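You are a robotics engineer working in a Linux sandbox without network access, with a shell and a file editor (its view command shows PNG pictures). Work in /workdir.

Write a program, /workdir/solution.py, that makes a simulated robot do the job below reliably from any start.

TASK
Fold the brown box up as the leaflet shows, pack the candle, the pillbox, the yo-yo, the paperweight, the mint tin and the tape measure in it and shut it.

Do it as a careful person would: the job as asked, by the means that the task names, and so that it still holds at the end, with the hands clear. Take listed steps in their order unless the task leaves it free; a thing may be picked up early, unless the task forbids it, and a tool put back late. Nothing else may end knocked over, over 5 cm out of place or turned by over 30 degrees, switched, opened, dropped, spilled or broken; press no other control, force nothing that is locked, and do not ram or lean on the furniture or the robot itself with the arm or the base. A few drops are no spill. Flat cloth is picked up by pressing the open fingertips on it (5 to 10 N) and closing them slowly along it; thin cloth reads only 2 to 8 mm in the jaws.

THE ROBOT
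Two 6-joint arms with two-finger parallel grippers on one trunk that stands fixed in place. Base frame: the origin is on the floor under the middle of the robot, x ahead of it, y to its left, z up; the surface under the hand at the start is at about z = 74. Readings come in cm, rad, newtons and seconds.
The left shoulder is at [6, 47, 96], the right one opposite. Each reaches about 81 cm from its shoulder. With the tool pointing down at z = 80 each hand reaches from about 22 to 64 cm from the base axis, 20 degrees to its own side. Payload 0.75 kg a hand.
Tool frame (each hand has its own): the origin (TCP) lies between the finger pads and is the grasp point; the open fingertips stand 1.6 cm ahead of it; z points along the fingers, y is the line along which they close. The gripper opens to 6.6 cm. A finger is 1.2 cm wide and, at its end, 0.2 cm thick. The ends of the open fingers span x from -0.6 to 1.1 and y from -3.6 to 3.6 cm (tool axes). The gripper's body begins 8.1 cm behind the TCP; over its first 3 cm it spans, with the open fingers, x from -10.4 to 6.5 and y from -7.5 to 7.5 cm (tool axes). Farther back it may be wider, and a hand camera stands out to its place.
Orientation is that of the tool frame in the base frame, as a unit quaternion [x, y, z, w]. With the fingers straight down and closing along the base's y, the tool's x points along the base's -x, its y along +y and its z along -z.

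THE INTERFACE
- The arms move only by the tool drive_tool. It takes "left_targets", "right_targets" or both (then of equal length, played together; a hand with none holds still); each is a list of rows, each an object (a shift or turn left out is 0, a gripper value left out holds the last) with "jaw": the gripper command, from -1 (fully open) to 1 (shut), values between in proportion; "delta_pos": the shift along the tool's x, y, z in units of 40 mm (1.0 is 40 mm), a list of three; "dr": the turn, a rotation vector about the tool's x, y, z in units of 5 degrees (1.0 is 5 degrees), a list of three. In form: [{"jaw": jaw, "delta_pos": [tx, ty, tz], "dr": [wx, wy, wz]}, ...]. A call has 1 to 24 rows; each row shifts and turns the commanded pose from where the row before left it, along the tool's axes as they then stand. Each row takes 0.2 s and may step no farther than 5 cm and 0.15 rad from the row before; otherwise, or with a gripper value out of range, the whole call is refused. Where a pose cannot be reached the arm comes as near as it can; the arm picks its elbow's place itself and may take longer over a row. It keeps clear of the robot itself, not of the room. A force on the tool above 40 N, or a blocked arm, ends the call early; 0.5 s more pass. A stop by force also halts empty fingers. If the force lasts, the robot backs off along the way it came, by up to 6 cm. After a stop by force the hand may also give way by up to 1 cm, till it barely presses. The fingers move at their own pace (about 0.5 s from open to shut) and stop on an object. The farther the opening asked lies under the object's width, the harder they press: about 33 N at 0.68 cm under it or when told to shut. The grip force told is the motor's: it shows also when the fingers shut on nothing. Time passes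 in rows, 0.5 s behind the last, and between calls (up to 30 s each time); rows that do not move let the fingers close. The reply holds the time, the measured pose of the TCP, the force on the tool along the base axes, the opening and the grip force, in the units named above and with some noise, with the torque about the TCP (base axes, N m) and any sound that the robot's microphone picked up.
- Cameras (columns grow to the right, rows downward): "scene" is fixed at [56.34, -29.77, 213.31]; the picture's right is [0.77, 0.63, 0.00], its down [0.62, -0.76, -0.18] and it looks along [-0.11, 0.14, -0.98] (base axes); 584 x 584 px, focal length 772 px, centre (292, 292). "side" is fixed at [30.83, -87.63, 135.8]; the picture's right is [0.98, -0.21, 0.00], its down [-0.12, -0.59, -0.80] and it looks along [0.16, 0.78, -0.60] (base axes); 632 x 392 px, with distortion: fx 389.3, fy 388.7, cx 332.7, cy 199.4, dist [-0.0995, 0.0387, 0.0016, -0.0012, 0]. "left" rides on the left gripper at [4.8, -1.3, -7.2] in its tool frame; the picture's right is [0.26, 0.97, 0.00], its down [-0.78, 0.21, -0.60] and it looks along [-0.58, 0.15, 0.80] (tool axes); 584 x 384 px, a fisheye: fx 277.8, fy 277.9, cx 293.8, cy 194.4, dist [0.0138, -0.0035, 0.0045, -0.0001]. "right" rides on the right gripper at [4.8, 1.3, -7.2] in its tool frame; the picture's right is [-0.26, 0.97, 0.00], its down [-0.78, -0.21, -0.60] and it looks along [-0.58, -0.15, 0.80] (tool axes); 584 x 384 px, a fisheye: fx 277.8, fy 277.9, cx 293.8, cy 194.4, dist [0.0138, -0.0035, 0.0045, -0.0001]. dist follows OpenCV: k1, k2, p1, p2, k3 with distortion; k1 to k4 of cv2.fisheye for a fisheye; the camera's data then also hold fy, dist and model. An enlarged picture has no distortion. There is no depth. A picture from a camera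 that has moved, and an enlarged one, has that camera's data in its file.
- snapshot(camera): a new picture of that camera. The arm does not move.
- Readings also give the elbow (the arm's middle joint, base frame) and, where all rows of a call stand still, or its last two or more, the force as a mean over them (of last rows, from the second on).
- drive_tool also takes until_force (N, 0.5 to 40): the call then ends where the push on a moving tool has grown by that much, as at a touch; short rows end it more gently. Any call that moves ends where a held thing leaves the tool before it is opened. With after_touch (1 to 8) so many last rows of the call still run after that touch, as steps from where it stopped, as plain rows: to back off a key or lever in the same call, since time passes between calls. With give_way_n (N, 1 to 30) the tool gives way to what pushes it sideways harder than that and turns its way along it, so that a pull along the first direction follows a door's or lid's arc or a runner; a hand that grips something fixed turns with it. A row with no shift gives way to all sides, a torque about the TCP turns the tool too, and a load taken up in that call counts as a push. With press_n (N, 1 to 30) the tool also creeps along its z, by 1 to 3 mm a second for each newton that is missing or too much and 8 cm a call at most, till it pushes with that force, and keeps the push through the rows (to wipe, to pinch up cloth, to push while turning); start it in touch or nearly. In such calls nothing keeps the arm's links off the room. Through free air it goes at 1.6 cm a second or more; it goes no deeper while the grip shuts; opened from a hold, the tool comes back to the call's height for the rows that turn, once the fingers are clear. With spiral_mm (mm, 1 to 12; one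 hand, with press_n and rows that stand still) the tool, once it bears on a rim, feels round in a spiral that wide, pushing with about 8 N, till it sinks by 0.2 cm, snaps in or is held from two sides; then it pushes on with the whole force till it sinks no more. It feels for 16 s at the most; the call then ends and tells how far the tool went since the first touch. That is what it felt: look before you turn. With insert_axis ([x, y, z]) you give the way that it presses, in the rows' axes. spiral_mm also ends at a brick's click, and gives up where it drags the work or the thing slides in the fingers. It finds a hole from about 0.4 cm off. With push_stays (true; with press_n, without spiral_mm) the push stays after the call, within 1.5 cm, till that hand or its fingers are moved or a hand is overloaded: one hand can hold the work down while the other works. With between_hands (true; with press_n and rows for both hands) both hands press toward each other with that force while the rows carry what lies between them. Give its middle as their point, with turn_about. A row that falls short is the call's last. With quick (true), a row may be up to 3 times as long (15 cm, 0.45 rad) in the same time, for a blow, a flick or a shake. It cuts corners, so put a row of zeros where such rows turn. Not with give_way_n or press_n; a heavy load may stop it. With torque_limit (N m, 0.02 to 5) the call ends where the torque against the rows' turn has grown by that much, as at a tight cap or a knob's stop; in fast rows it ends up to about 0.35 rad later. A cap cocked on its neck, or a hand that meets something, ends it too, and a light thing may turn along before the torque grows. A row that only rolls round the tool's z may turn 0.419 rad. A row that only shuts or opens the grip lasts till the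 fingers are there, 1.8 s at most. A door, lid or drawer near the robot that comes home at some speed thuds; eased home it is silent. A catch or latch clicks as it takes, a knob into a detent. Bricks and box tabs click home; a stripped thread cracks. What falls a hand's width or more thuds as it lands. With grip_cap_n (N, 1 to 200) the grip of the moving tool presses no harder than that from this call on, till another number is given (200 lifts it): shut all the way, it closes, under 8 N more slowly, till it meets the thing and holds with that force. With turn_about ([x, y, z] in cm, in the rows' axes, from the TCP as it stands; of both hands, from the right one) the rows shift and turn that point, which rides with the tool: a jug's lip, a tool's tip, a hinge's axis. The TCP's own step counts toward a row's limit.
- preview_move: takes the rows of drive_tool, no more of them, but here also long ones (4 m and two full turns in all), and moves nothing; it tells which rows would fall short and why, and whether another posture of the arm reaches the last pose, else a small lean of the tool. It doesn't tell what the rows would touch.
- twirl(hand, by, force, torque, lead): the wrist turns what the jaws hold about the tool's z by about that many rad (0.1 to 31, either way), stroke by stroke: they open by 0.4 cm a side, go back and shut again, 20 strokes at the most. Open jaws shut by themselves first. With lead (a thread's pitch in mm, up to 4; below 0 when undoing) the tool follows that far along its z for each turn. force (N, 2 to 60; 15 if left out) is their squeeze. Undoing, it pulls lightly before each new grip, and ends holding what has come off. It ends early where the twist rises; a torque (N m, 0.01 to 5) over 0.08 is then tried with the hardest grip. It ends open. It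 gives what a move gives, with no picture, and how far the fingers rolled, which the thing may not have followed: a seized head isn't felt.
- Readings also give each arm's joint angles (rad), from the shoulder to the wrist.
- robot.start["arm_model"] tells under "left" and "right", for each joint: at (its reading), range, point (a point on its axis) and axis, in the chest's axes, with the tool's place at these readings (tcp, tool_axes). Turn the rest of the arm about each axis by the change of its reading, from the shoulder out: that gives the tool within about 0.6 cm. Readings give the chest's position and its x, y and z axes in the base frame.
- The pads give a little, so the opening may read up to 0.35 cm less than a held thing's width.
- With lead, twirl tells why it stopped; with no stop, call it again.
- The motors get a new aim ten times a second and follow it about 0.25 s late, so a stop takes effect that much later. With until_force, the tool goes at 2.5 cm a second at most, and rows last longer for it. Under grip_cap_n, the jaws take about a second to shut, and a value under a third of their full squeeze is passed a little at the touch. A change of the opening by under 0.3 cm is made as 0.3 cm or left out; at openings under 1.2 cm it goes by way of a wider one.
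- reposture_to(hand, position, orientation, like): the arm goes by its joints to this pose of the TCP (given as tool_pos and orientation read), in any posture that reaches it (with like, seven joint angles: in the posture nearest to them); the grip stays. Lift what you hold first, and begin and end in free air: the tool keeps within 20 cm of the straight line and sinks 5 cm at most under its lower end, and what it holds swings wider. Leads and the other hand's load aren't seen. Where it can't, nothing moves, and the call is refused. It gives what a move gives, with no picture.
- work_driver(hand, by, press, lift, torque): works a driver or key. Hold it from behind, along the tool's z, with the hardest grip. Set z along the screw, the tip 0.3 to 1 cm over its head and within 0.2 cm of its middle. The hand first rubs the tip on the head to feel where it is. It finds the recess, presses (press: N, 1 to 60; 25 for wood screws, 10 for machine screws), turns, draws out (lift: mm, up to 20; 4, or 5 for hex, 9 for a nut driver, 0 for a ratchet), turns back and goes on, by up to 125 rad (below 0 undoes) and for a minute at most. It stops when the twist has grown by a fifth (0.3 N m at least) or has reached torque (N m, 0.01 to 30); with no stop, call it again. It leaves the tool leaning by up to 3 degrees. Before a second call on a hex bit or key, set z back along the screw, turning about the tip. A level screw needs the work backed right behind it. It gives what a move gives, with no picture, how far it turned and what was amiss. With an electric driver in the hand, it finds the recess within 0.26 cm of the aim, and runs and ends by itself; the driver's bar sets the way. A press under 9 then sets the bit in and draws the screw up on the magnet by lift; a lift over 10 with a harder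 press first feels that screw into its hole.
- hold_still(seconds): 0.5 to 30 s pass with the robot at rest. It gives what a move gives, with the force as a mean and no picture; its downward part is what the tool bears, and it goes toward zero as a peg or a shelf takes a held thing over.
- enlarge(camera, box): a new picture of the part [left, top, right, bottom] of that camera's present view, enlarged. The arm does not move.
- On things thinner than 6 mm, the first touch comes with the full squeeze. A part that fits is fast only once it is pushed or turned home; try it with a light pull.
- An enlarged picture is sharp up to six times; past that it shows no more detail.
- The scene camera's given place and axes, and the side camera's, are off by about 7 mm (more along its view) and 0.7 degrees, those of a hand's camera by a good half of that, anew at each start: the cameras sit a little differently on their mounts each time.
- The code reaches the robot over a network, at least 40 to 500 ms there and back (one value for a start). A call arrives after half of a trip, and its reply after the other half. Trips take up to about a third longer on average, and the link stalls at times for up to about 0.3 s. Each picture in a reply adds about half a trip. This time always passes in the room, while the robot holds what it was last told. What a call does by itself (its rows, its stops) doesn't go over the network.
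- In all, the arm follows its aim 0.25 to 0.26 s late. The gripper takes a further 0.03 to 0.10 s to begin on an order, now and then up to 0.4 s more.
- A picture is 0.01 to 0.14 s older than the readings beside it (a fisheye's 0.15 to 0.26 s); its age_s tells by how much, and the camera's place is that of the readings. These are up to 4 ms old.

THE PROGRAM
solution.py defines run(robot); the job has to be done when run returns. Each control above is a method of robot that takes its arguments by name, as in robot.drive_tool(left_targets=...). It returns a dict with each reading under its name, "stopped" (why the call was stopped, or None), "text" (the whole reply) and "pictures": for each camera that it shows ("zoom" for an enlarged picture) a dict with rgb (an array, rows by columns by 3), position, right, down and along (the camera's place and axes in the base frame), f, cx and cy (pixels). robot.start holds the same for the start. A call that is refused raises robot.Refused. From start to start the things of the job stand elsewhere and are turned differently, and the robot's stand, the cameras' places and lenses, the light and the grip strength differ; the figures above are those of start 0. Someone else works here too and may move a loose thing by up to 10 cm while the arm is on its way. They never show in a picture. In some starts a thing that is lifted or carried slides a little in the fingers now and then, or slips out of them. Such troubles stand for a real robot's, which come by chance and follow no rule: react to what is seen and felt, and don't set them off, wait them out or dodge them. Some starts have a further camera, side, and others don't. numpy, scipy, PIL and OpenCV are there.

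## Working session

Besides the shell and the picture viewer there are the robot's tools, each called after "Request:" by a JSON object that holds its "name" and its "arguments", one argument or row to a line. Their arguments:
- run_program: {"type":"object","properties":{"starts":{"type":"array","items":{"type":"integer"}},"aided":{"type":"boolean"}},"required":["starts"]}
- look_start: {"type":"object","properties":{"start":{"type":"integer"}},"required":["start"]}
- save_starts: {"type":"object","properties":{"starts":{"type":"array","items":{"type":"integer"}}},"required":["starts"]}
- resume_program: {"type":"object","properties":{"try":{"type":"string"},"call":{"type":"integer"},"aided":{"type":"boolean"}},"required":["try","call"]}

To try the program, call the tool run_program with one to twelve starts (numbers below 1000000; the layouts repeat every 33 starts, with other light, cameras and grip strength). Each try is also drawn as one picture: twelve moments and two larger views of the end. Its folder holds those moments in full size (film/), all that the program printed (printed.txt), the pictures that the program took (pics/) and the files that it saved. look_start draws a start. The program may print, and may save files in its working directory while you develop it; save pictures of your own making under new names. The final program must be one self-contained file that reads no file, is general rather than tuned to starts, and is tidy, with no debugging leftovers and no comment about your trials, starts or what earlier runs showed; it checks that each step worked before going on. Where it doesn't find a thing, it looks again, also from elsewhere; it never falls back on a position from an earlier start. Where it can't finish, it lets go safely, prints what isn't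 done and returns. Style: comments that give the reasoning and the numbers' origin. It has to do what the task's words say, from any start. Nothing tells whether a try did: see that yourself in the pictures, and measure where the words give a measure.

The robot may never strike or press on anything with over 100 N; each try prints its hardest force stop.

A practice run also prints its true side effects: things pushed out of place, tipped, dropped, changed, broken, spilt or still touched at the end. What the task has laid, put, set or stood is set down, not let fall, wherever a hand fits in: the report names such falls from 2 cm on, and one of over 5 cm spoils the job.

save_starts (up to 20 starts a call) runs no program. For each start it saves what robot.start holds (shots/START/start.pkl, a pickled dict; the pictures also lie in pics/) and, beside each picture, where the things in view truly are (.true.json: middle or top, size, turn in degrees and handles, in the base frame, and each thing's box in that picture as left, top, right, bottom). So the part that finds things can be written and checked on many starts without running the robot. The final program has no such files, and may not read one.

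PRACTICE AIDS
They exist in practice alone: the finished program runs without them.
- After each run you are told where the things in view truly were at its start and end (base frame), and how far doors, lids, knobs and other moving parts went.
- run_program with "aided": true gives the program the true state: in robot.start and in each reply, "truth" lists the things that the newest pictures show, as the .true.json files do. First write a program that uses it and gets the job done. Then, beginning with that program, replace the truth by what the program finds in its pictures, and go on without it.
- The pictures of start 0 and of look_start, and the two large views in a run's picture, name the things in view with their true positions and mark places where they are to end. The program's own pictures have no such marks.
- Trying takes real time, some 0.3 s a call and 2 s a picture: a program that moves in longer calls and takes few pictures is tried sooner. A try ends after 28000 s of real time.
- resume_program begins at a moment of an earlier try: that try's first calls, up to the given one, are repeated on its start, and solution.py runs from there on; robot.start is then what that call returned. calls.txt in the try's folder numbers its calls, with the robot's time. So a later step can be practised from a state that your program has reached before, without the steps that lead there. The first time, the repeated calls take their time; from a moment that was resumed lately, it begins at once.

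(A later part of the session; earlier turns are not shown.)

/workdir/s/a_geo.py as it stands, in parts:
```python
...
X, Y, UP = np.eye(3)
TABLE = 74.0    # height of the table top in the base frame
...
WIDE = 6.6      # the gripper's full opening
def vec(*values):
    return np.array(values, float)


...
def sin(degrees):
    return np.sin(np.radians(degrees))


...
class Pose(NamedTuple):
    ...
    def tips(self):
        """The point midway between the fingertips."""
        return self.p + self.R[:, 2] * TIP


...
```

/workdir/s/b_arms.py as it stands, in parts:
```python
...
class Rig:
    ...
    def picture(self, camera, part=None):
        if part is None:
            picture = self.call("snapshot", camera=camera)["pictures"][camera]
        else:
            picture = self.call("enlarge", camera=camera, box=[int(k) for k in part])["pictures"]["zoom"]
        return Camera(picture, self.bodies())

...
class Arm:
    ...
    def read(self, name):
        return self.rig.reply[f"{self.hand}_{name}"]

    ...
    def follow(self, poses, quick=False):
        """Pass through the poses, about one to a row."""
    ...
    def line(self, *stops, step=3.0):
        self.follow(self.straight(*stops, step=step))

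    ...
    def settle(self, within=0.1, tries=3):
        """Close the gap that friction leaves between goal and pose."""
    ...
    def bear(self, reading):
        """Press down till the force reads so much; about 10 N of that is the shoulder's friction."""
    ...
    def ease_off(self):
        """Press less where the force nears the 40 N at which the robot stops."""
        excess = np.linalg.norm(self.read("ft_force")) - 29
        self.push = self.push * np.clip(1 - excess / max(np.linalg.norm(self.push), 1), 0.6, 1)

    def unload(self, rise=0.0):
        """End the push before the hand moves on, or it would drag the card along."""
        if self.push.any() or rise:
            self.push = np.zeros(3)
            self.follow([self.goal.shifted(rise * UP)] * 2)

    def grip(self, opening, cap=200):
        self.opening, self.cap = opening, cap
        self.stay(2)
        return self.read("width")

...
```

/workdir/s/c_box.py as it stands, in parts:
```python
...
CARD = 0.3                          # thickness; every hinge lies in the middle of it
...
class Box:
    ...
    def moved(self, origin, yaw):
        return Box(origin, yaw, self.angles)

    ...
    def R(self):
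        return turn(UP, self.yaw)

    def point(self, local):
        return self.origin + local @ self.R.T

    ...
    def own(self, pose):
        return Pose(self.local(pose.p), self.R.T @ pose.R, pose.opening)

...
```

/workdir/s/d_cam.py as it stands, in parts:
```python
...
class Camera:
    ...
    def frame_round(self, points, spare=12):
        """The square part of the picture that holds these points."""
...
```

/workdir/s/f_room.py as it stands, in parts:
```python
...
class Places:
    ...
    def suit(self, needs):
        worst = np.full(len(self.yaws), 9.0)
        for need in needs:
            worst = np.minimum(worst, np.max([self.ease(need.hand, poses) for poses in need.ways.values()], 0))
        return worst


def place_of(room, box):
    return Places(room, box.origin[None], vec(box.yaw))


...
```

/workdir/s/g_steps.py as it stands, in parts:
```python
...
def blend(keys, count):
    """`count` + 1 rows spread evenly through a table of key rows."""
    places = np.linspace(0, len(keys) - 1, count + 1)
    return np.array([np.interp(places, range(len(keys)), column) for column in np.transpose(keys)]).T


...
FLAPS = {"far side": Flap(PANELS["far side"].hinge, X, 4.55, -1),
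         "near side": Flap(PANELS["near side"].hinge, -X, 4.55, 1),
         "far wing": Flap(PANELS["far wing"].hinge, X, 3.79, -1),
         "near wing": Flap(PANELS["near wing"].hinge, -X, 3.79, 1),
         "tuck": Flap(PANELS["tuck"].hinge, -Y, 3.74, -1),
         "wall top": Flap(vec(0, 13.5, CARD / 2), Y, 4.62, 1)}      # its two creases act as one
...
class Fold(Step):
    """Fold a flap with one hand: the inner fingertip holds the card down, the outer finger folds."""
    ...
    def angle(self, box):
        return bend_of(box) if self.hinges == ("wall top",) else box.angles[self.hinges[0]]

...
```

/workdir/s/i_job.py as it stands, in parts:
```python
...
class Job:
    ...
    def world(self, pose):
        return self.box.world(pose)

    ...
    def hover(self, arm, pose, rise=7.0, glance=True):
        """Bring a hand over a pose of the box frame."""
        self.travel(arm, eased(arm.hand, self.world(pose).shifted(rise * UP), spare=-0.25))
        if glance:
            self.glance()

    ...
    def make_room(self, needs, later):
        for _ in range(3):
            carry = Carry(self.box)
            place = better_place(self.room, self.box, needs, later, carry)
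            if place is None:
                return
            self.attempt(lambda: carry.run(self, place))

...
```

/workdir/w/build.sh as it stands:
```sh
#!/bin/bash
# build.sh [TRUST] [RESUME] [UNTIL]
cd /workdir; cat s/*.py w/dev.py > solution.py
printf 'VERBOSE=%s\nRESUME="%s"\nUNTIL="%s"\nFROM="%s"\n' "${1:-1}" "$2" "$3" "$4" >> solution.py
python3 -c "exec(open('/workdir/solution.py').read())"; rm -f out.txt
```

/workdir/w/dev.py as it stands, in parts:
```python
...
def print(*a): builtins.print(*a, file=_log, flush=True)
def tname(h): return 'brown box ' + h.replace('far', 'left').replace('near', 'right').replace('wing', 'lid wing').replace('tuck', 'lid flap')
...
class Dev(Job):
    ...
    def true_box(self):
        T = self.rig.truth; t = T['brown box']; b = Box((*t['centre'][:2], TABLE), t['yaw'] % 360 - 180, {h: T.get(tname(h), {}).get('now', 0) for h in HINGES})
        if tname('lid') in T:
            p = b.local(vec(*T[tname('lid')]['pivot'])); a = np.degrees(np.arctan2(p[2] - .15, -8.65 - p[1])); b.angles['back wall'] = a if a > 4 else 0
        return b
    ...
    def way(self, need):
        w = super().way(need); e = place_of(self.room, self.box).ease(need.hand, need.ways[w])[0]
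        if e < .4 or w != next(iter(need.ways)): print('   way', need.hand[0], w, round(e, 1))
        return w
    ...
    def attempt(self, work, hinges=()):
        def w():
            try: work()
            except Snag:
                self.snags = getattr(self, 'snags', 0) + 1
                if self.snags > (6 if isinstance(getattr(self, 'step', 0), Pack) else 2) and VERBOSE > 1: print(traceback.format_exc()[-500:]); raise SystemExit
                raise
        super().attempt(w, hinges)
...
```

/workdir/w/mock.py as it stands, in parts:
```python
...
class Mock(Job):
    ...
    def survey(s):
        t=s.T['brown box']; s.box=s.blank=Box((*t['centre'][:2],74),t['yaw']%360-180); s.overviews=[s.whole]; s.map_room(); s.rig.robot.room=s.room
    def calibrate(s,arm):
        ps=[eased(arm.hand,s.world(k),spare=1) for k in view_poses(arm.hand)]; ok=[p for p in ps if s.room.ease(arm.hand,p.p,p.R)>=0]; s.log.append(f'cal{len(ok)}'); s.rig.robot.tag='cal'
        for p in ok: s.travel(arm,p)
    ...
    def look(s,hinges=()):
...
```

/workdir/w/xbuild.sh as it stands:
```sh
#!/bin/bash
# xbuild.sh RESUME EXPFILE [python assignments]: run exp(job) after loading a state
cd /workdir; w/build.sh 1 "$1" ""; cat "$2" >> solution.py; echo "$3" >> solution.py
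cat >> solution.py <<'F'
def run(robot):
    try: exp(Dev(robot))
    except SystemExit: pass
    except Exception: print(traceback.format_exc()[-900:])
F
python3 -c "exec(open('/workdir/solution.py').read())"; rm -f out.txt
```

```bash
cd /workdir && cat > w/x3.py <<'F'
def tru(job, h):
    job.rig.picture('scene', job.whole.frame_round(job.box.point(FLAPS[h].hinge + np.array([[-7,-7,0],[7,7,0.],[-7,7,0],[7,-7,0]]))))
    t = job.rig.truth.get(tname(h)); return (t['now'] if tname(h) in job.rig.newest else -99)
def series(job, name, cases):
    self = Fold(name, 78, 66, 155); arm = job.right
    sign, lean, top = job.way(self.lifting)
    width = min(self.flap.length + 2.1, WIDE)
    def pose(roll, gap=width, opening=None, rise=0.0):
        inset = (width + gap) / 2 - self.flap.length - .45
        return job.world(self.pose(inset, roll, gap, sign, lean, opening, rise + max(-sin(roll) * gap - CARD, 0)))
    def th():
        here = arm.pose(); return here.tips[2] + sign * here.R[2, 1] * width * vec(-0.5, 0.5)
    job.hover(arm, job.box.own(pose(-2.4, opening=width)))
    tru(job, name); t0 = job.true_box(); b0 = job.box
    print(name, sign, lean)
    for skim, cap, step, press in cases:
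        roll = -2.4 + np.degrees(skim / width)
        arm.line(pose(roll, opening=width, rise=0.6)); arm.settle(); arm.push = -5 * UP; arm.line(pose(roll), step=0.4); arm.bear(press)
        for _ in range(2):
            roll += np.degrees((-0.27 + skim - np.diff(th())[0]) / width); arm.follow([pose(roll)] * 2)
        held = arm.grip(0, cap=cap); F0 = vec(*arm.read('ft_force')); r0 = np.degrees(np.diff(th())[0] / width); z0 = th() - TABLE
        arm.follow(pose(r, held) for r in np.linspace(roll, roll + 6, int(6 / step) + 1)[1:])
        F = vec(*arm.read('ft_force')); w = arm.read('width'); out = job.box.R @ self.flap.out
        print(f' sk{skim} c{cap} st{step} p{press}: z{z0.round(2)} w {held}>{w} F {F0@out:.0f},{F0[2]:.0f}>{F@out:.0f},{F[2]:.0f} dr {np.degrees(np.diff(th())[0]/width)-r0:.1f} a{tru(job,name)}', 'OK' if w > self.flap.length - .2 and w > held - .8 else 'pop')
        if w > self.flap.length - .2: arm.follow([pose(0, w), pose(-3, w), pose(-3, w)])
        arm.unload(rise=0); arm.cap = 200; arm.follow([pose(-2.4, w, w + .5, .1), pose(-2.4, width, width, .7), pose(-2.4, width, width, .7)])
        a = tru(job, name); t = job.true_box(); job.box = b0.moved(b0.origin + t.origin - t0.origin, b0.yaw + t.yaw - t0.yaw)
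        if a > 2.5: print('   rests', a)
    arm.line(pose(0, rise=6)); job.look((name,))
def exp(job):
    job.step = None
    C = [(sk, c, st, 24) for st in (3, 0.5) for c in (10, 20) for sk in (0, -0.05, -0.1)]
    for name in ('far wing', 'far side'):
        job.attempt(lambda: series(job, name, C))
F
ls runs/073_start9/*.pkl | head -3; ls runs/073_start9/state*; w/xbuild.sh 073_start9/state_76.pkl w/x3.py
```

```text
runs/073_start9/d001_look.pkl
runs/073_start9/d002_look.pkl
runs/073_start9/d003_look.pkl
runs/073_start9/state_76.pkl
```

Request:
{"name": "resume_program", "arguments": {
  "try": "073_start9",
  "call": 76,
  "aided": true
}}

```text
start 9: the program ran to its end; ended at 616 s after 398 calls; force stops 0; side effects: none; picture: runs/076_start9/film.png
truly, at the start (base frame, cm): brown box middle [41.6, -8.2, 74.1], turned 150.0 degrees; candle middle [41.6, 26.7, 76.2], turned -88.0 degrees; brown box inside top [41.5, -8.3, 74.3], turned 150.0 degrees; pillbox middle [42.0, 17.7, 75.8], turned -88.0 degrees; yo-yo middle [50.6, 27.0, 76.2], turned -88.0 degrees; paperweight middle [51.0, 18.0, 75.9], turned -88.0 degrees; mint tin middle [59.6, 27.3, 75.7], turned -88.0 degrees; tape measure middle [59.7, 18.3, 75.7], turned -88.0 degrees; brown box right side middle [30.9, -1.9, 74.1], turned to 0.0 degrees (shut 90.0, open 0.0); brown box right back ear middle [25.4, -11.3, 74.1], turned to 0.0 degrees (shut 90.0, open 0.0); brown box right front ear middle [36.6, 7.7, 74.1], turned to -0.0 degrees (shut 90.0, open 0.0); brown box back wall middle [36.0, -17.6, 74.1], turned to -0.0 degrees (shut 90.0, open 0.0); brown box front wall middle [47.1, 1.2, 74.1], turned to -0.0 degrees (shut 90.0, open 0.0); brown box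 wall top middle [48.4, 3.4, 74.1], turned to -0.0 degrees (shut 90.0, open 0.0); brown box right lid wing middle [20.8, -21.0, 74.1], turned to 0.0 degrees (shut 90.0, open 0.0); brown box inner wall middle [49.7, 5.6, 74.1], turned to 0.0 degrees (shut 90.0, open 0.0)
truly, at the end (base frame, cm): brown box middle [33.7, -2.4, 74.2], turned 126.0 degrees; candle middle [41.8, 30.0, 76.2], turned -95.0 degrees; brown box inside top [33.6, -2.5, 74.3], turned 126.0 degrees; pillbox middle [41.0, 21.0, 75.8], turned -95.0 degrees; yo-yo middle [50.8, 29.3, 76.2], turned -96.0 degrees; paperweight middle [49.9, 20.3, 75.9], turned -96.0 degrees; mint tin middle [59.8, 28.3, 75.7], turned -96.0 degrees; tape measure middle [58.6, 19.4, 75.7], turned -96.0 degrees; brown box left back ear middle [32.3, -18.8, 74.2], turned to 0.3 degrees (shut 90.0, open 0.0); brown box right front ear middle [35.4, 14.2, 74.2], turned to 0.0 degrees (shut 90.0, open 0.0); brown box left lid wing middle [23.1, -24.4, 74.2], turned to 0.6 degrees (shut 90.0, open 0.0); brown box right side middle [26.4, 7.6, 74.1], turned to 0.0 degrees (shut 90.0, open 0.0); brown box left side middle [41.1, -12.4, 74.2], turned to -0.0 degrees (shut 90.0, open 0.0); blue kit board middle [50.4, 24.9, 74.4], turned -96.0 degrees; brown box lid middle [16.5, -15.0, 74.1], turned to -0.2 degrees (shut 90.0, open 0.0); brown box back wall middle [24.9, -8.9, 74.2], turned to 0.1 degrees (shut 90.0, open 0.0)
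truly, parts that move: brown box right side turns from 90 (shut) to 0 (open) degrees: 0 at the start, 0 to 0 on the way, 0 at the end; brown box right back ear turns from 90 (shut) to 0 (open) degrees: 0 at the start, 0 to 0 on the way, 0 at the end; brown box right front ear turns from 90 (shut) to 0 (open) degrees: -0 at the start, -0 to 0.1 on the way, 0 at the end; brown box back wall turns from 90 (shut) to 0 (open) degrees: -0 at the start, -0.1 to 0.1 on the way, 0.1 at the end; brown box front wall turns from 90 (shut) to 0 (open) degrees: -0 at the start, -0 to 0.1 on the way, 0 at the end; brown box wall top turns from 90 (shut) to 0 (open) degrees: -0 at the start, -0 to -0 on the way, -0 at the end; brown box right lid wing turns from 90 (shut) to 0 (open) degrees: 0 at the start, 0 to 0 on the way, 0 at the end; brown box inner wall turns from 90 (shut) to 0 (open) degrees: 0 at the start, 0 to 0 on the way, 0 at the end
```

```bash
cd /workdir && cat runs/076_start9/out.txt
```

```text
far wing -1 0
 sk0 c10 st3 p24: z[ 0.28 -0.01] w 5.28>5.24 F -2,21>3,23 dr 6.2 a9.1 OK
 sk-0.05 c10 st3 p24: z[0.31 0.01] w 5.06>5.03 F -2,18>4,20 dr 5.8 a9.4 OK
 sk-0.1 c10 st3 p24: z[ 0.31 -0.03] w 4.49>4.45 F 4,19>9,20 dr 5.4 a7.8 OK
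 sk0 c20 st3 p24: z[ 0.27 -0.01] w 5.29>5.26 F -1,26>1,27 dr 5.8 a9.1 OK
 sk-0.05 c20 st3 p24: z[ 0.29 -0.02] w 4.08>4.06 F 2,18>8,18 dr 5.7 a7.2 OK
 sk-0.1 c20 st3 p24: z[ 0.33 -0.06] w 3.35>3.35 F 3,12>5,20 dr 6.1 a6.6 pop
 sk0 c10 st0.5 p24: z[ 0.26 -0.02] w 5.55>5.51 F 1,23>2,24 dr 6.0 a9.2 OK
 sk-0.05 c10 st0.5 p24: z[ 0.26 -0.05] w 4.98>4.94 F 1,20>4,20 dr 5.8 a8.7 OK
 sk-0.1 c10 st0.5 p24: z[ 0.32 -0.06] w 3.71>3.69 F 4,16>7,20 dr 5.8 a7.3 OK
 sk0 c20 st0.5 p24: z[ 0.23 -0.04] w 5.2>5.16 F 1,24>1,26 dr 5.7 a9.2 OK
 sk-0.05 c20 st0.5 p24: z[ 0.27 -0.05] w 3.93>3.89 F 5,20>6,19 dr 5.9 a6.9 OK
 sk-0.1 c20 st0.5 p24: z[ 0.27 -0.08] w 4.17>4.15 F 5,21>7,20 dr 5.6 a6.9 OK
  look 264 t339 [38.7 -6.6] -45 err [ 0.2 -0.1 -0.8] fw3/1
  look 266 t339 [38.7 -6.6] -45 err [ 0.2 -0.1 -0.8] 
far side -1 0
 sk0 c10 st3 p24: z[ 0.24 -0.05] w 6.01>5.98 F 0,23>2,26 dr 5.5 a7.9 OK
 sk-0.05 c10 st3 p24: z[ 0.29 -0.04] w 5.42>5.4 F 1,21>3,24 dr 5.3 a6.9 OK
 sk-0.1 c10 st3 p24: z[ 0.32 -0.07] w 4.58>4.55 F 1,22>4,25 dr 5.7 a6.1 OK
 sk0 c20 st3 p24: z[ 0.25 -0.03] w 6.11>6.08 F 1,22>1,21 dr 5.5 a8.7 OK
 sk-0.05 c20 st3 p24: z[ 0.29 -0.09] w 4.68>4.65 F 2,21>2,24 dr 5.7 a6.9 OK
 sk-0.1 c20 st3 p24: z[ 0.27 -0.13] w 4.19>4.19 F 3,20>4,22 dr 5.6 a5.6 pop
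 sk0 c10 st0.5 p24: z[ 0.23 -0.06] w 6.14>6.08 F 2,24>1,24 dr 5.7 a8.4 OK
 sk-0.05 c10 st0.5 p24: z[ 0.25 -0.06] w 5.75>5.71 F 2,23>2,21 dr 5.5 a7.6 OK
 sk-0.1 c10 st0.5 p24: z[ 0.29 -0.09] w 4.65>4.63 F 3,23>3,22 dr 5.6 a6.6 OK
 sk0 c20 st0.5 p24: z[ 0.26 -0.03] w 6.01>5.95 F 1,22>1,23 dr 5.8 a9.1 OK
 sk-0.05 c20 st0.5 p24: z[ 0.29 -0.08] w 4.68>4.65 F 3,24>3,22 dr 6.0 a6.5 OK
 sk-0.1 c20 st0.5 p24: z[ 0.28 -0.1 ] w 4.58>4.54 F 2,21>5,23 dr 5.6 a6.0 OK
  look 472 t612 [34.  -2.5] -54 err [ 0.3 -0.1 -0.2] fs0/-0
  look 474 t612 [34.  -2.5] -54 err [ 0.3 -0.1 -0.2] 
```

```bash
cd /workdir && cat > w/x2.py <<'F'
def tru(job, h):
    job.rig.picture('scene', job.whole.frame_round(job.box.point(FLAPS[h].hinge + np.array([[-7,-7,0],[7,7,0.],[-7,7,0],[7,-7,0]]))))
    t = job.rig.truth.get(tname(h)); return (t['now'] if tname(h) in job.rig.newest else -99)
def trial(job, name, skim, cap):
    self = Fold(name, 78, 66, 155); arm = job.right
    job.make_room([self.lifting], [])
    sign, lean, top = job.way(self.lifting)
    if place_of(job.room, job.box).suit([self.lifting])[0] < -.3: return
    width = min(self.flap.length + 2.1, WIDE)
    def pose(roll, gap=width, opening=None, rise=0.0):
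        inset = (width + gap) / 2 - self.flap.length - .45
        return job.world(self.pose(inset, roll, gap, sign, lean, opening, rise + max(-sin(roll) * gap - CARD, 0)))
    def th():
        here = arm.pose(); return here.tips[2] + sign * here.R[2, 1] * width * vec(-0.5, 0.5)
    roll = np.degrees((skim - .27) / width)
    job.hover(arm, job.box.own(pose(roll, opening=width)))
    arm.line(pose(roll, rise=0.6)); arm.settle(); arm.push = -5 * UP; arm.line(pose(roll), step=0.4); arm.bear(24)
    for _ in range(2):
        roll += np.degrees((skim - .27 - np.diff(th())[0]) / width); arm.follow([pose(roll)] * 2)
    z = th() - TABLE
    held = arm.grip(0, cap=cap); o = f'T {name} s{sign} l{lean} sk{skim} c{cap} z{z.round(2)} held {held}:'
    for k, part in enumerate([np.linspace(roll, 4, 4)[1:], np.linspace(4, 14, 5)[1:], np.linspace(14, 30, 5)[1:], np.linspace(30, top, 4)[1:]]):
        arm.ease_off(); arm.follow(pose(r, held) for r in part); o += f' {arm.read("width")}'
        if k < 2: o += f'(a{tru(job, name)})'
        if arm.read('width') < 3: break
    arm.unload(rise=.5); arm.follow(job.world(self.pose(0, r, gap, sign, lean, gap, 0.6)) for r, gap in blend([(part[-1], held), (10, WIDE)], 4)[1:])
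    job.look((name,)); print(o, '->', tru(job, name), 'seen', self.angle(job.box))
def exp(job):
    job.step = None; job.survey(); job.calibrate(job.right); job.look()
    k0 = int(abs(job.box.yaw) * 7)
    for k, name in enumerate(('tuck', 'near wing', 'far wing', 'wall top', 'near side', 'far side')):
        job.attempt(lambda: trial(job, name, *[(-0.02, 10), (-0.02, 16)][(k + k0) % 2]))
F
ls -d runs/075*; w/xbuild.sh "" w/x2.py
```

```text
runs/075_start13
runs/075_start16
runs/075_start17
runs/075_start2
runs/075_start7
runs/075_start9
```

Request:
{"name": "run_program", "arguments": {
  "starts": [2,7,9,13,16,17],
  "aided": true
}}

```text
start 2: the program ran to its end; ended at 346 s after 229 calls; force stops 1, the hardest at 40 N; side effects: none; picture: runs/077_start2/film.png
truly, at the start (base frame, cm): brown box middle [44.5, -8.4, 74.1], turned 170.0 degrees; candle middle [66.8, 22.5, 76.2], turned 96.0 degrees; brown box inside top [44.4, -8.6, 74.3], turned 170.0 degrees; pillbox middle [65.9, 31.4, 75.8], turned 96.0 degrees; yo-yo middle [57.9, 21.5, 76.2], turned 96.0 degrees; paperweight middle [56.9, 30.5, 75.9], turned 96.0 degrees; mint tin middle [48.9, 20.6, 75.7], turned 96.0 degrees; tape measure middle [48.2, 29.5, 75.7], turned 96.0 degrees; brown box right side middle [32.2, -6.3, 74.1], turned to 0.0 degrees (shut 90.0, open 0.0); brown box right front ear middle [34.1, 4.7, 74.1], turned to -0.0 degrees (shut 90.0, open 0.0); brown box right back ear middle [30.5, -17.1, 74.1], turned to 0.0 degrees (shut 90.0, open 0.0); brown box front wall middle [46.3, 2.4, 74.1], turned to -0.0 degrees (shut 90.0, open 0.0); brown box back wall middle [42.7, -19.2, 74.1], turned to -0.0 degrees (shut 90.0, open 0.0); brown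 box wall top middle [46.7, 4.9, 74.1], turned to -0.0 degrees (shut 90.0, open 0.0); brown box inner wall middle [47.1, 7.4, 74.1], turned to 0.0 degrees (shut 90.0, open 0.0); brown box right lid wing middle [29.6, -27.8, 74.1], turned to 0.0 degrees (shut 90.0, open 0.0)
truly, at the end (base frame, cm): brown box middle [40.2, -19.4, 74.2], turned 170.0 degrees; candle middle [66.8, 22.5, 76.2], turned 96.0 degrees; brown box inside top [40.2, -19.6, 74.3], turned 170.0 degrees; pillbox middle [65.9, 31.4, 75.8], turned 96.0 degrees; yo-yo middle [57.9, 21.5, 76.2], turned 96.0 degrees; paperweight middle [56.9, 30.5, 75.9], turned 96.0 degrees; mint tin middle [48.9, 20.6, 75.7], turned 96.0 degrees; tape measure middle [48.2, 29.5, 75.7], turned 96.0 degrees; brown box lid flap middle [34.6, -50.0, 75.0], turned to 29.0 degrees (shut 90.0, open 0.0); brown box lid middle [36.3, -40.4, 74.1], turned to -0.0 degrees (shut 90.0, open 0.0); brown box left lid wing middle [47.4, -42.7, 74.8], turned to 21.6 degrees (shut 90.0, open 0.0); brown box right lid wing middle [25.1, -38.6, 74.7], turned to 16.7 degrees (shut 90.0, open 0.0); yellow t-shirt middle [62.1, -63.1, 77.8], its own corners (two of the hem, then the upper outer ends) [[52.5, -66.3, 74.7], [61.7, -66.6, 74.5], [69.0, -70.3, 74.8], [58.7, -53.6, 74.5]], the middle of its top edge [71.6, -59.1, 75.5], 23% lying open; t-shirt basket middle [62.3, -62.0, 77.5], turned -90.0 degrees; brown box back wall middle [38.2, -30.2, 74.2], turned to 0.0 degrees (shut 90.0, open 0.0); brown box left back ear middle [50.4, -32.3, 74.5], turned to 0.0 degrees (shut 90.0, open 0.0)
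truly, parts that move: brown box right side turns from 90 (shut) to 0 (open) degrees: 0 at the start, 0 to 58.6 on the way, 26.4 at the end; brown box right front ear turns from 90 (shut) to 0 (open) degrees: -0 at the start, -0 to -0 on the way, 0 at the end; brown box right back ear turns from 90 (shut) to 0 (open) degrees: 0 at the start, 0 to 0 on the way, 0 at the end; brown box front wall turns from 90 (shut) to 0 (open) degrees: -0 at the start, -0.1 to 0.1 on the way, 0.1 at the end; brown box back wall turns from 90 (shut) to 0 (open) degrees: -0 at the start, -0 to -0 on the way, 0 at the end; brown box wall top turns from 90 (shut) to 0 (open) degrees: -0 at the start, -0 to 10.8 on the way, 4 at the end; brown box inner wall turns from 90 (shut) to 0 (open) degrees: 0 at the start, -0.7 to 10.5 on the way, -0.7 at the end; brown box right lid wing turns from 90 (shut) to 0 (open) degrees: 0 at the start, 0 to 23.8 on the way, 16.7 at the end

start 7: the program ran to its end; ended at 316 s after 235 calls; force stops 0; side effects: none; picture: runs/077_start7/film.png
truly, at the start (base frame, cm): brown box middle [39.7, -10.1, 74.1], turned 170.0 degrees; candle middle [35.0, 25.9, 76.2], turned -92.0 degrees; brown box inside top [39.6, -10.2, 74.3], turned 170.0 degrees; pillbox middle [34.6, 16.9, 75.8], turned -92.0 degrees; yo-yo middle [44.0, 25.5, 76.2], turned -92.0 degrees; paperweight middle [43.6, 16.5, 75.9], turned -92.0 degrees; mint tin middle [53.0, 25.1, 75.7], turned -92.0 degrees; tape measure middle [52.3, 16.1, 75.7], turned -92.0 degrees; blue kit board middle [43.8, 21.0, 74.4], turned -92.0 degrees; brown box right side middle [27.4, -8.0, 74.1], turned to 0.0 degrees (shut 90.0, open 0.0); brown box right front ear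 middle [29.3, 3.1, 74.1], turned to -0.0 degrees (shut 90.0, open 0.0); towel basket middle [63.5, 49.0, 77.5], turned -90.0 degrees; dishtowel middle [66.2, 47.7, 76.5], its own corners [[66.6, 60.6, 74.5], [59.3, 46.8, 74.7], [72.2, 36.1, 74.5], [72.6, 49.0, 76.1]], 22% lying open; brown box front wall middle [41.5, 0.7, 74.1], turned to -0.0 degrees (shut 90.0, open 0.0); brown box wall top middle [41.9, 3.3, 74.1], turned to -0.0 degrees (shut 90.0, open 0.0); brown box right back ear middle [25.6, -18.7, 74.1], turned to 0.0 degrees (shut 90.0, open 0.0)
truly, at the end (base frame, cm): brown box middle [40.5, -20.9, 74.2], turned 170.0 degrees; candle middle [35.0, 25.9, 76.2], turned -92.0 degrees; brown box inside top [40.5, -21.0, 74.3], turned 170.0 degrees; pillbox middle [34.6, 16.9, 75.8], turned -92.0 degrees; yo-yo middle [44.0, 25.5, 76.2], turned -92.0 degrees; paperweight middle [43.6, 16.5, 75.9], turned -92.0 degrees; mint tin middle [53.0, 25.1, 75.7], turned -92.0 degrees; tape measure middle [52.3, 16.1, 75.7], turned -92.0 degrees; brown box lid flap middle [34.9, -51.6, 74.6], turned to 12.9 degrees (shut 90.0, open 0.0); brown box lid middle [36.6, -41.8, 74.1], turned to 0.0 degrees (shut 90.0, open 0.0); brown box left lid wing middle [47.8, -44.2, 74.6], turned to 13.5 degrees (shut 90.0, open 0.0); brown box right lid wing middle [25.3, -40.1, 74.2], turned to 0.2 degrees (shut 90.0, open 0.0); brown box back wall middle [38.5, -31.6, 74.1], turned to -0.0 degrees (shut 90.0, open 0.0); blue kit board middle [43.8, 21.0, 74.4], turned -92.0 degrees; brown box left back ear middle [50.6, -33.8, 74.9], turned to 0.1 degrees (shut 90.0, open 0.0); yellow t-shirt middle [62.1, -68.1, 77.8], its own corners (two of the hem, then the upper outer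 ends) [[52.5, -71.3, 74.7], [61.7, -71.6, 74.5], [69.0, -75.3, 74.8], [58.7, -58.6, 74.5]], the middle of its top edge [71.6, -64.1, 75.5], 23% lying open
truly, parts that move: brown box right side turns from 90 (shut) to 0 (open) degrees: 0 at the start, 0 to 21.5 on the way, 11 at the end; brown box right front ear turns from 90 (shut) to 0 (open) degrees: -0 at the start, -0 to -0 on the way, 0 at the end; brown box front wall turns from 90 (shut) to 0 (open) degrees: -0 at the start, -0.1 to 0.1 on the way, 0 at the end; brown box wall top turns from 90 (shut) to 0 (open) degrees: -0 at the start, -0 to 27.8 on the way, 14.9 at the end; brown box right back ear turns from 90 (shut) to 0 (open) degrees: 0 at the start, 0 to 0.1 on the way, 0.1 at the end; brown box left lid wing turns from 90 (shut) to 0 (open) degrees: 0 at the start, 0 to 22.9 on the way, 13.5 at the end; brown box lid flap turns from 90 (shut) to 0 (open) degrees: 0 at the start, 0 to 23.9 on the way, 12.9 at the end; brown box lid turns from 90 (shut) to 0 (open) degrees: 0 at the start, 0 to 0 on the way, 0 at the end

start 9: the program ran to its end; ended at 290 s after 216 calls; force stops 0; side effects: none; picture: runs/077_start9/film.png
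truly, at the start (base frame, cm): brown box middle [41.6, -8.2, 74.1], turned 150.0 degrees; candle middle [41.6, 26.7, 76.2], turned -88.0 degrees; brown box inside top [41.5, -8.3, 74.3], turned 150.0 degrees; pillbox middle [42.0, 17.7, 75.8], turned -88.0 degrees; yo-yo middle [50.6, 27.0, 76.2], turned -88.0 degrees; paperweight middle [51.0, 18.0, 75.9], turned -88.0 degrees; mint tin middle [59.6, 27.3, 75.7], turned -88.0 degrees; tape measure middle [59.7, 18.3, 75.7], turned -88.0 degrees; brown box right side middle [30.9, -1.9, 74.1], turned to 0.0 degrees (shut 90.0, open 0.0); brown box right back ear middle [25.4, -11.3, 74.1], turned to 0.0 degrees (shut 90.0, open 0.0); brown box right front ear middle [36.6, 7.7, 74.1], turned to -0.0 degrees (shut 90.0, open 0.0); brown box back wall middle [36.0, -17.6, 74.1], turned to -0.0 degrees (shut 90.0, open 0.0); brown box front wall middle [47.1, 1.2, 74.1], turned to -0.0 degrees (shut 90.0, open 0.0); brown box wall top middle [48.4, 3.4, 74.1], turned to -0.0 degrees (shut 90.0, open 0.0); brown box right lid wing middle [20.8, -21.0, 74.1], turned to 0.0 degrees (shut 90.0, open 0.0); brown box inner wall middle [49.7, 5.6, 74.1], turned to 0.0 degrees (shut 90.0, open 0.0)
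truly, at the end (base frame, cm): brown box middle [40.7, -24.8, 74.2], turned 160.0 degrees; candle middle [41.9, 27.2, 76.2], turned -89.0 degrees; brown box inside top [40.6, -25.0, 74.3], turned 160.0 degrees; pillbox middle [42.1, 18.2, 75.8], turned -89.0 degrees; yo-yo middle [50.9, 27.4, 76.2], turned -89.0 degrees; paperweight middle [51.1, 18.4, 75.9], turned -89.0 degrees; mint tin middle [59.9, 27.6, 75.7], turned -89.0 degrees; tape measure middle [59.8, 18.6, 75.7], turned -89.0 degrees; brown box lid flap middle [29.8, -54.1, 74.7], turned to 17.2 degrees (shut 90.0, open 0.0); brown box left lid wing middle [43.9, -49.1, 74.2], turned to 0.2 degrees (shut 90.0, open 0.0); brown box lid middle [33.2, -44.8, 74.1], turned to 0.0 degrees (shut 90.0, open 0.0); brown box left back ear middle [48.4, -39.3, 74.7], turned to 0.0 degrees (shut 90.0, open 0.0); yellow t-shirt middle [62.1, -63.1, 77.8], its own corners (two of the hem, then the upper outer ends) [[52.5, -66.3, 74.7], [61.7, -66.6, 74.5], [69.0, -70.3, 74.8], [58.7, -53.6, 74.5]], the middle of its top edge [71.6, -59.1, 75.5], 23% lying open; brown box back wall middle [36.9, -35.1, 74.1], turned to -0.0 degrees (shut 90.0, open 0.0); brown box right lid wing middle [22.4, -41.1, 74.2], turned to 0.0 degrees (shut 90.0, open 0.0); t-shirt basket middle [62.3, -62.0, 77.5], turned -90.0 degrees
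truly, parts that move: brown box right side turns from 90 (shut) to 0 (open) degrees: 0 at the start, 0 to 8.7 on the way, 0 at the end; brown box right back ear turns from 90 (shut) to 0 (open) degrees: 0 at the start, 0 to 0 on the way, 0 at the end; brown box right front ear turns from 90 (shut) to 0 (open) degrees: -0 at the start, -0 to -0 on the way, 0 at the end; brown box back wall turns from 90 (shut) to 0 (open) degrees: -0 at the start, -0 to -0 on the way, -0 at the end; brown box front wall turns from 90 (shut) to 0 (open) degrees: -0 at the start, -0.1 to 0.1 on the way, 0 at the end; brown box wall top turns from 90 (shut) to 0 (open) degrees: -0 at the start, -0 to 34 on the way, 12.2 at the end; brown box right lid wing turns from 90 (shut) to 0 (open) degrees: 0 at the start, 0 to 0 on the way, 0 at the end; brown box inner wall turns from 90 (shut) to 0 (open) degrees: 0 at the start, -1.1 to 14.4 on the way, -1.1 at the end

start 13: the program ran to its end; ended at 396 s after 259 calls; force stops 0; side effects: none; picture: runs/077_start13/film.png
truly, at the start (base frame, cm): brown box middle [31.6, -13.0, 74.1], turned 179.0 degrees; candle middle [31.6, 25.2, 76.2], turned -98.0 degrees; brown box inside top [31.6, -13.1, 74.3], turned 179.0 degrees; pillbox middle [30.4, 16.2, 75.8], turned -98.0 degrees; yo-yo middle [40.5, 24.0, 76.2], turned -98.0 degrees; paperweight middle [39.3, 15.0, 75.9], turned -98.0 degrees; mint tin middle [49.4, 22.8, 75.7], turned -98.0 degrees; tape measure middle [48.0, 13.9, 75.7], turned -98.0 degrees; brown box front wall middle [31.9, -2.0, 74.1], turned to -0.0 degrees (shut 90.0, open 0.0); brown box wall top middle [31.9, 0.5, 74.1], turned to -0.0 degrees (shut 90.0, open 0.0); brown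 box inner wall middle [32.0, 3.1, 74.1], turned to 0.0 degrees (shut 90.0, open 0.0); brown box left front ear middle [44.3, -2.1, 74.1], turned to -0.0 degrees (shut 90.0, open 0.0); brown box left side middle [44.0, -13.3, 74.1], turned to 0.0 degrees (shut 90.0, open 0.0); brown box right front ear middle [19.5, -1.5, 74.1], turned to -0.0 degrees (shut 90.0, open 0.0); brown box right side middle [19.2, -12.7, 74.1], turned to -0.0 degrees (shut 90.0, open 0.0); brown box back wall middle [31.4, -23.9, 74.1], turned to -0.0 degrees (shut 90.0, open 0.0)
truly, at the end (base frame, cm): brown box middle [39.1, -18.1, 74.1], turned 177.0 degrees; candle middle [31.6, 25.2, 76.2], turned -98.0 degrees; brown box inside top [39.1, -18.3, 74.3], turned 177.0 degrees; pillbox middle [30.4, 16.2, 75.8], turned -98.0 degrees; yo-yo middle [40.5, 24.0, 76.2], turned -98.0 degrees; paperweight middle [39.3, 15.0, 75.9], turned -98.0 degrees; mint tin middle [49.4, 22.8, 75.7], turned -98.0 degrees; tape measure middle [48.0, 13.9, 75.7], turned -98.0 degrees; brown box lid flap middle [37.7, -49.3, 74.5], turned to 11.7 degrees (shut 90.0, open 0.0); brown box lid middle [38.1, -39.4, 74.1], turned to 0.0 degrees (shut 90.0, open 0.0); brown box right lid wing middle [27.0, -39.2, 75.1], turned to 34.6 degrees (shut 90.0, open 0.0); brown box left lid wing middle [49.5, -40.2, 74.7], turned to 18.9 degrees (shut 90.0, open 0.0); brown box back wall middle [38.6, -29.0, 74.1], turned to -0.0 degrees (shut 90.0, open 0.0); brown box left back ear middle [50.8, -29.5, 75.1], turned to 0.1 degrees (shut 90.0, open 0.0); brown box right back ear middle [26.2, -28.4, 74.2], turned to 0.1 degrees (shut 90.0, open 0.0); yellow t-shirt middle [57.2, -68.1, 77.8], its own corners (two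 of the hem, then the upper outer ends) [[47.5, -71.3, 74.7], [56.7, -71.6, 74.5], [64.0, -75.3, 74.8], [53.8, -58.6, 74.5]], the middle of its top edge [66.7, -64.1, 75.5], 23% lying open
truly, parts that move: brown box front wall turns from 90 (shut) to 0 (open) degrees: -0 at the start, -0.1 to 0.1 on the way, 0.1 at the end; brown box wall top turns from 90 (shut) to 0 (open) degrees: -0 at the start, -0 to 37.1 on the way, 13.5 at the end; brown box inner wall turns from 90 (shut) to 0 (open) degrees: 0 at the start, -0.8 to 14.2 on the way, -0.7 at the end; brown box left front ear turns from 90 (shut) to 0 (open) degrees: -0 at the start, -0 to 0.5 on the way, 0.5 at the end; brown box left side turns from 90 (shut) to 0 (open) degrees: 0 at the start, 0 to 54.5 on the way, 23.8 at the end; brown box right front ear turns from 90 (shut) to 0 (open) degrees: -0 at the start, -0 to -0 on the way, 0 at the end; brown box right side turns from 90 (shut) to 0 (open) degrees: -0 at the start, -0 to 8.1 on the way, 2.3 at the end; brown box back wall turns from 90 (shut) to 0 (open) degrees: -0 at the start, -0.1 to 0.1 on the way, -0 at the end

start 16: the program ran to its end; ended at 339 s after 259 calls; force stops 0; side effects: none; picture: runs/077_start16/film.png
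truly, at the start (base frame, cm): brown box middle [41.4, -8.8, 74.1], turned 164.0 degrees; candle middle [57.8, 14.8, 76.2], turned 83.0 degrees; brown box inside top [41.4, -8.9, 74.3], turned 164.0 degrees; pillbox middle [59.0, 23.7, 75.8], turned 83.0 degrees; yo-yo middle [48.9, 16.0, 76.2], turned 83.0 degrees; paperweight middle [50.1, 24.9, 75.9], turned 83.0 degrees; mint tin middle [40.0, 17.1, 75.7], turned 83.0 degrees; tape measure middle [41.4, 26.0, 75.7], turned 83.0 degrees; brown box right side middle [29.5, -5.4, 74.1], turned to 0.0 degrees (shut 90.0, open 0.0); brown box right front ear middle [32.5, 5.3, 74.1], turned to -0.0 degrees (shut 90.0, open 0.0); brown box front wall middle [44.4, 1.8, 74.1], turned to -0.0 degrees (shut 90.0, open 0.0); brown box wall top middle [45.1, 4.3, 74.1], turned to -0.0 degrees (shut 90.0, open 0.0); brown box inner wall middle [45.7, 6.7, 74.1], turned to 0.0 degrees (shut 90.0, open 0.0); brown box right back ear middle [26.6, -15.9, 74.1], turned to 0.0 degrees (shut 90.0, open 0.0); brown box back wall middle [38.5, -19.3, 74.1], turned to -0.0 degrees (shut 90.0, open 0.0); brown box left side middle [53.4, -12.1, 74.1], turned to 0.0 degrees (shut 90.0, open 0.0)
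truly, at the end (base frame, cm): brown box middle [40.9, -20.9, 74.2], turned 170.0 degrees; candle middle [57.8, 14.8, 76.2], turned 83.0 degrees; brown box inside top [40.8, -21.1, 74.3], turned 170.0 degrees; pillbox middle [59.0, 23.7, 75.8], turned 83.0 degrees; yo-yo middle [48.9, 16.0, 76.2], turned 83.0 degrees; paperweight middle [50.1, 24.9, 75.9], turned 83.0 degrees; mint tin middle [40.0, 17.1, 75.7], turned 83.0 degrees; tape measure middle [41.4, 26.0, 75.7], turned 83.0 degrees; brown box lid flap middle [35.5, -51.6, 74.8], turned to 22.0 degrees (shut 90.0, open 0.0); brown box lid middle [37.2, -41.9, 74.2], turned to -0.0 degrees (shut 90.0, open 0.0); brown box left lid wing middle [48.3, -44.2, 74.6], turned to 14.9 degrees (shut 90.0, open 0.0); brown box right lid wing middle [26.1, -40.3, 75.0], turned to 29.4 degrees (shut 90.0, open 0.0); brown box back wall middle [39.0, -31.7, 74.2], turned to 0.0 degrees (shut 90.0, open 0.0); brown box left back ear middle [51.0, -33.7, 75.1], turned to 0.1 degrees (shut 90.0, open 0.0); brown box right back ear middle [26.8, -29.5, 74.7], turned to 0.0 degrees (shut 90.0, open 0.0); yellow t-shirt middle [62.1, -68.1, 77.8], its own corners (two of the hem, then the upper outer ends) [[52.5, -71.3, 74.7], [61.7, -71.6, 74.5], [69.0, -75.3, 74.8], [58.7, -58.5, 74.5]], the middle of its top edge [71.6, -64.0, 75.5], 23% lying open
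truly, parts that move: brown box right side turns from 90 (shut) to 0 (open) degrees: 0 at the start, 0 to 35.2 on the way, 13.8 at the end; brown box right front ear turns from 90 (shut) to 0 (open) degrees: -0 at the start, -0 to -0 on the way, 0 at the end; brown box front wall turns from 90 (shut) to 0 (open) degrees: -0 at the start, -0.4 to 0.2 on the way, 0.1 at the end; brown box wall top turns from 90 (shut) to 0 (open) degrees: -0 at the start, -0 to 42.2 on the way, 16.5 at the end; brown box inner wall turns from 90 (shut) to 0 (open) degrees: 0 at the start, -0.5 to 14.7 on the way, -0.5 at the end; brown box right back ear turns from 90 (shut) to 0 (open) degrees: 0 at the start, 0 to 0 on the way, 0 at the end; brown box back wall turns from 90 (shut) to 0 (open) degrees: -0 at the start, -0 to 0.1 on the way, 0 at the end; brown box left side turns from 90 (shut) to 0 (open) degrees: 0 at the start, 0 to 42 on the way, 24.5 at the end

start 17: the program ran to its end; ended at 362 s after 226 calls; force stops 0; side effects: none; picture: runs/077_start17/film.png
truly, at the start (base frame, cm): brown box middle [44.5, -6.4, 74.1], turned 171.0 degrees; candle middle [41.1, 40.5, 76.2], turned 176.0 degrees; brown box inside top [44.4, -6.5, 74.3], turned 171.0 degrees; pillbox middle [32.1, 41.1, 75.8], turned 176.0 degrees; yo-yo middle [40.5, 31.5, 76.2], turned 176.0 degrees; paperweight middle [31.6, 32.1, 75.9], turned 176.0 degrees; mint tin middle [40.0, 22.5, 75.7], turned 176.0 degrees; tape measure middle [31.0, 23.3, 75.7], turned 176.0 degrees; brown box right front ear middle [33.9, 6.6, 74.1], turned to -0.0 degrees (shut 90.0, open 0.0); brown box right side middle [32.2, -4.5, 74.1], turned to 0.0 degrees (shut 90.0, open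 0.0); brown box front wall middle [46.1, 4.4, 74.1], turned to -0.0 degrees (shut 90.0, open 0.0); brown box wall top middle [46.5, 7.0, 74.1], turned to -0.0 degrees (shut 90.0, open 0.0); brown box inner wall middle [46.9, 9.5, 74.1], turned to 0.0 degrees (shut 90.0, open 0.0); blue kit board middle [36.1, 31.8, 74.4], turned 176.0 degrees; brown box right back ear middle [30.6, -15.2, 74.1], turned to 0.0 degrees (shut 90.0, open 0.0); brown box back wall middle [42.8, -17.2, 74.1], turned to -0.0 degrees (shut 90.0, open 0.0)
truly, at the end (base frame, cm): brown box middle [39.7, -19.9, 74.2], turned 172.0 degrees; candle middle [41.1, 40.5, 76.2], turned 176.0 degrees; brown box inside top [39.6, -20.0, 74.3], turned 172.0 degrees; pillbox middle [32.1, 41.1, 75.8], turned 176.0 degrees; yo-yo middle [40.5, 31.5, 76.2], turned 176.0 degrees; paperweight middle [31.6, 32.1, 75.9], turned 176.0 degrees; mint tin middle [40.0, 22.5, 75.7], turned 176.0 degrees; tape measure middle [31.0, 23.3, 75.7], turned 176.0 degrees; brown box lid flap middle [35.1, -50.8, 74.6], turned to 14.9 degrees (shut 90.0, open 0.0); brown box lid middle [36.6, -41.0, 74.1], turned to -0.0 degrees (shut 90.0, open 0.0); brown box left lid wing middle [47.8, -42.9, 74.6], turned to 14.8 degrees (shut 90.0, open 0.0); brown box right lid wing middle [25.4, -39.6, 75.1], turned to 31.3 degrees (shut 90.0, open 0.0); brown box back wall middle [38.1, -30.7, 74.1], turned to -0.0 degrees (shut 90.0, open 0.0); brown box left back ear middle [50.3, -32.4, 74.8], turned to 0.0 degrees (shut 90.0, open 0.0); blue kit board middle [36.1, 31.8, 74.4], turned 176.0 degrees; brown box right back ear middle [25.8, -28.8, 74.4], turned to 0.0 degrees (shut 90.0, open 0.0)
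truly, parts that move: brown box right front ear turns from 90 (shut) to 0 (open) degrees: -0 at the start, -0 to -0 on the way, 0 at the end; brown box right side turns from 90 (shut) to 0 (open) degrees: 0 at the start, 0 to 21 on the way, 5.5 at the end; brown box front wall turns from 90 (shut) to 0 (open) degrees: -0 at the start, -0.1 to 0.1 on the way, 0 at the end; brown box wall top turns from 90 (shut) to 0 (open) degrees: -0 at the start, -0 to 34.5 on the way, 13 at the end; brown box inner wall turns from 90 (shut) to 0 (open) degrees: 0 at the start, -0.9 to 13.7 on the way, -0.9 at the end; brown box right back ear turns from 90 (shut) to 0 (open) degrees: 0 at the start, 0 to 0 on the way, 0 at the end; brown box back wall turns from 90 (shut) to 0 (open) degrees: -0 at the start, -0.1 to -0 on the way, -0 at the end; brown box lid turns from 90 (shut) to 0 (open) degrees: 0 at the start, 0 to 0.1 on the way, -0 at the end
```

```bash
cd /workdir && grep "^T " runs/077*/out.txt | sed 's/runs.077_start\([0-9]*\).out.txt:T \(.*\)/\2 #\1/' | sort
```

```text
far side s-1 l0 sk-0.02 c10 z[ 0.19 -0.09] held 5.75: 5.73(a8.3) 5.63(a21.6) 5.34 4.35 -> -99 seen 26 #16
far side s-1 l0 sk-0.02 c10 z[ 0.2 -0.1] held 5.91: 5.88(a7.8) 5.78(a21.0) 4.72 0.0 -> -99 seen 12 #17
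far side s-1 l0 sk-0.02 c10 z[ 0.29 -0.02] held 5.37: 5.33(a8.5) 5.25(a20.2) 5.07 4.66 -> -99 seen 24 #13
far side s-1 l0 sk-0.02 c10 z[-0.02 -0.29] held 5.72: 5.68(a8.4) 5.6(a21.2) 5.28 3.04 -> -99 seen 9 #7
far side s-1 l0 sk-0.02 c10 z[0.33 0.04] held 5.62: 5.58(a7.9) 5.49(a20.9) 4.13 0.0 -> -99 seen 15 #9
far side s-1 l0 sk-0.02 c16 z[ 0.17 -0.13] held 5.99: 5.96(a7.7) 5.85(a21.4) 3.77 0.0 -> -99 seen 10.5 #2
far wing s-1 l-10 sk-0.02 c16 z[0.35 0.03] held 4.48: 4.44(a8.8) 3.51(a17.2) 3.37 3.37 -> 18.9 seen 19 #13
far wing s-1 l0 sk-0.02 c10 z[ 0.17 -0.11] held 5.14: 5.11(a9.2) 5.0(a23.1) 4.74 4.0 -> 21.5 seen 19 #2
far wing s-1 l0 sk-0.02 c16 z[ 0.13 -0.15] held 4.96: 4.94(a9.2) 4.84(a22.4) 1.99 -> 14.8 seen 10 #17
far wing s-1 l0 sk-0.02 c16 z[ 0.26 -0.04] held 5.06: 5.04(a9.0) 4.95(a22.8) 2.16 -> 14.9 seen 6 #16
far wing s-1 l0 sk-0.02 c16 z[-0.06 -0.35] held 4.94: 4.92(a9.1) 4.8(a22.9) 0.0 -> 13.5 seen 10 #7
far wing s-1 l0 sk-0.02 c16 z[0.3 0. ] held 5.24: 5.2(a9.2) 0.0(a0.2) -> 0.2 seen 0 #9
near side s1 l0 sk-0.02 c10 z[ 0.17 -0.13] held 5.85: 5.85(a8.8) 5.74(a22.1) 5.44 4.88 -> -99 seen 27 #2
near side s1 l0 sk-0.02 c16 z[ 0.11 -0.17] held 5.72: 5.68(a8.9) 5.6(a21.5) 1.64 -> -99 seen 16 #7
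near side s1 l0 sk-0.02 c16 z[ 0.19 -0.06] held 5.99: 5.96(a8.1) 2.81(a2.3) -> -99 seen 0 #13
near side s1 l0 sk-0.02 c16 z[ 0.22 -0.06] held 6.06: 6.03(a8.7) 3.61(a0.0) 0.0 -> -99 seen 3 #9
near side s1 l10 sk-0.02 c16 z[ 0.11 -0.17] held 5.73: 5.7(a8.5) 5.54(a21.1) 4.76 0.41 -> -99 seen 9 #16
near side s1 l10 sk-0.02 c16 z[ 0.27 -0.02] held 6.46: 6.08(a8.4) 5.24(a20.1) 0.92 -> -99 seen 3 #17
near wing s1 l0 sk-0.02 c10 z[ 0.07 -0.22] held 5.34: 5.28(a10.5) 3.36(a0.2) 0.0 -> 0.2 seen 4.5 #7
near wing s1 l0 sk-0.02 c10 z[ 0.2  -0.09] held 5.26: 5.21(a10.2) 5.08(a24.4) 4.79 4.33 -> 31.3 seen 30 #17
near wing s1 l10 sk-0.02 c10 z[ 0.19 -0.1 ] held 5.27: 5.22(a9.2) 5.11(a23.6) 4.81 4.32 -> 29.4 seen 27 #16
near wing s1 l10 sk-0.02 c10 z[ 0.26 -0.01] held 5.59: 5.44(a10.6) 5.33(a25.3) 4.96 4.48 -> 34.6 seen 34.5 #13
tuck s-1 l-10 sk-0.02 c16 z[ 0.23 -0.03] held 5.1: 5.03(a10.5) 4.91(a24.4) 4.38 0.95 -> 17.2 seen 6 #9
tuck s-1 l0 sk-0.02 c10 z[ 0.17 -0.13] held 5.0: 4.96(a10.0) 4.85(a23.2) 4.59 4.11 -> 29.0 seen 27 #2
tuck s-1 l0 sk-0.02 c16 z[ 0.13 -0.15] held 5.14: 5.08(a10.3) 4.99(a24.1) 3.93 0.0 -> 14.9 seen 27 #17
tuck s-1 l0 sk-0.02 c16 z[ 0.21 -0.09] held 5.13: 5.08(a9.9) 4.99(a24.2) 4.35 3.38 -> 22.0 seen 19.5 #16
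tuck s-1 l0 sk-0.02 c16 z[ 0.25 -0.04] held 5.22: 5.14(a10.4) 5.03(a24.6) 3.07 0.0 -> 11.7 seen 27 #13
tuck s-1 l0 sk-0.02 c16 z[-0.   -0.28] held 5.1: 5.04(a9.9) 4.96(a23.9) 2.16 -> 12.9 seen 12 #7
wall top s1 l0 sk-0.02 c10 z[ 0.03 -0.25] held 6.05: 6.03(a4.3) 5.93(a10.9) 5.73 5.11 -> -99 seen 16.5 #16
wall top s1 l0 sk-0.02 c10 z[ 0.11 -0.19] held 6.26: 6.22(a4.4) 6.14(a11.3) 5.76 3.88 -> -99 seen 3.0 #7
wall top s1 l0 sk-0.02 c10 z[ 0.13 -0.17] held 6.07: 6.07(a4.0) 5.96(a10.9) 5.59 4.85 -> -99 seen 15.0 #13
wall top s1 l0 sk-0.02 c10 z[ 0.28 -0.04] held 5.8: 5.76(a4.3) 5.69(a10.7) 5.26 4.58 -> -99 seen 3.0 #9
wall top s1 l0 sk-0.02 c10 z[ 0.3 -0. ] held 5.88: 5.85(a4.3) 5.78(a10.9) 5.31 4.54 -> -99 seen 10.0 #17
wall top s1 l0 sk-0.02 c16 z[ 0.14 -0.15] held 6.03: 5.99(a4.3) 5.92(a10.8) 4.29 0.0 -> -99 seen 0.0 #2
```

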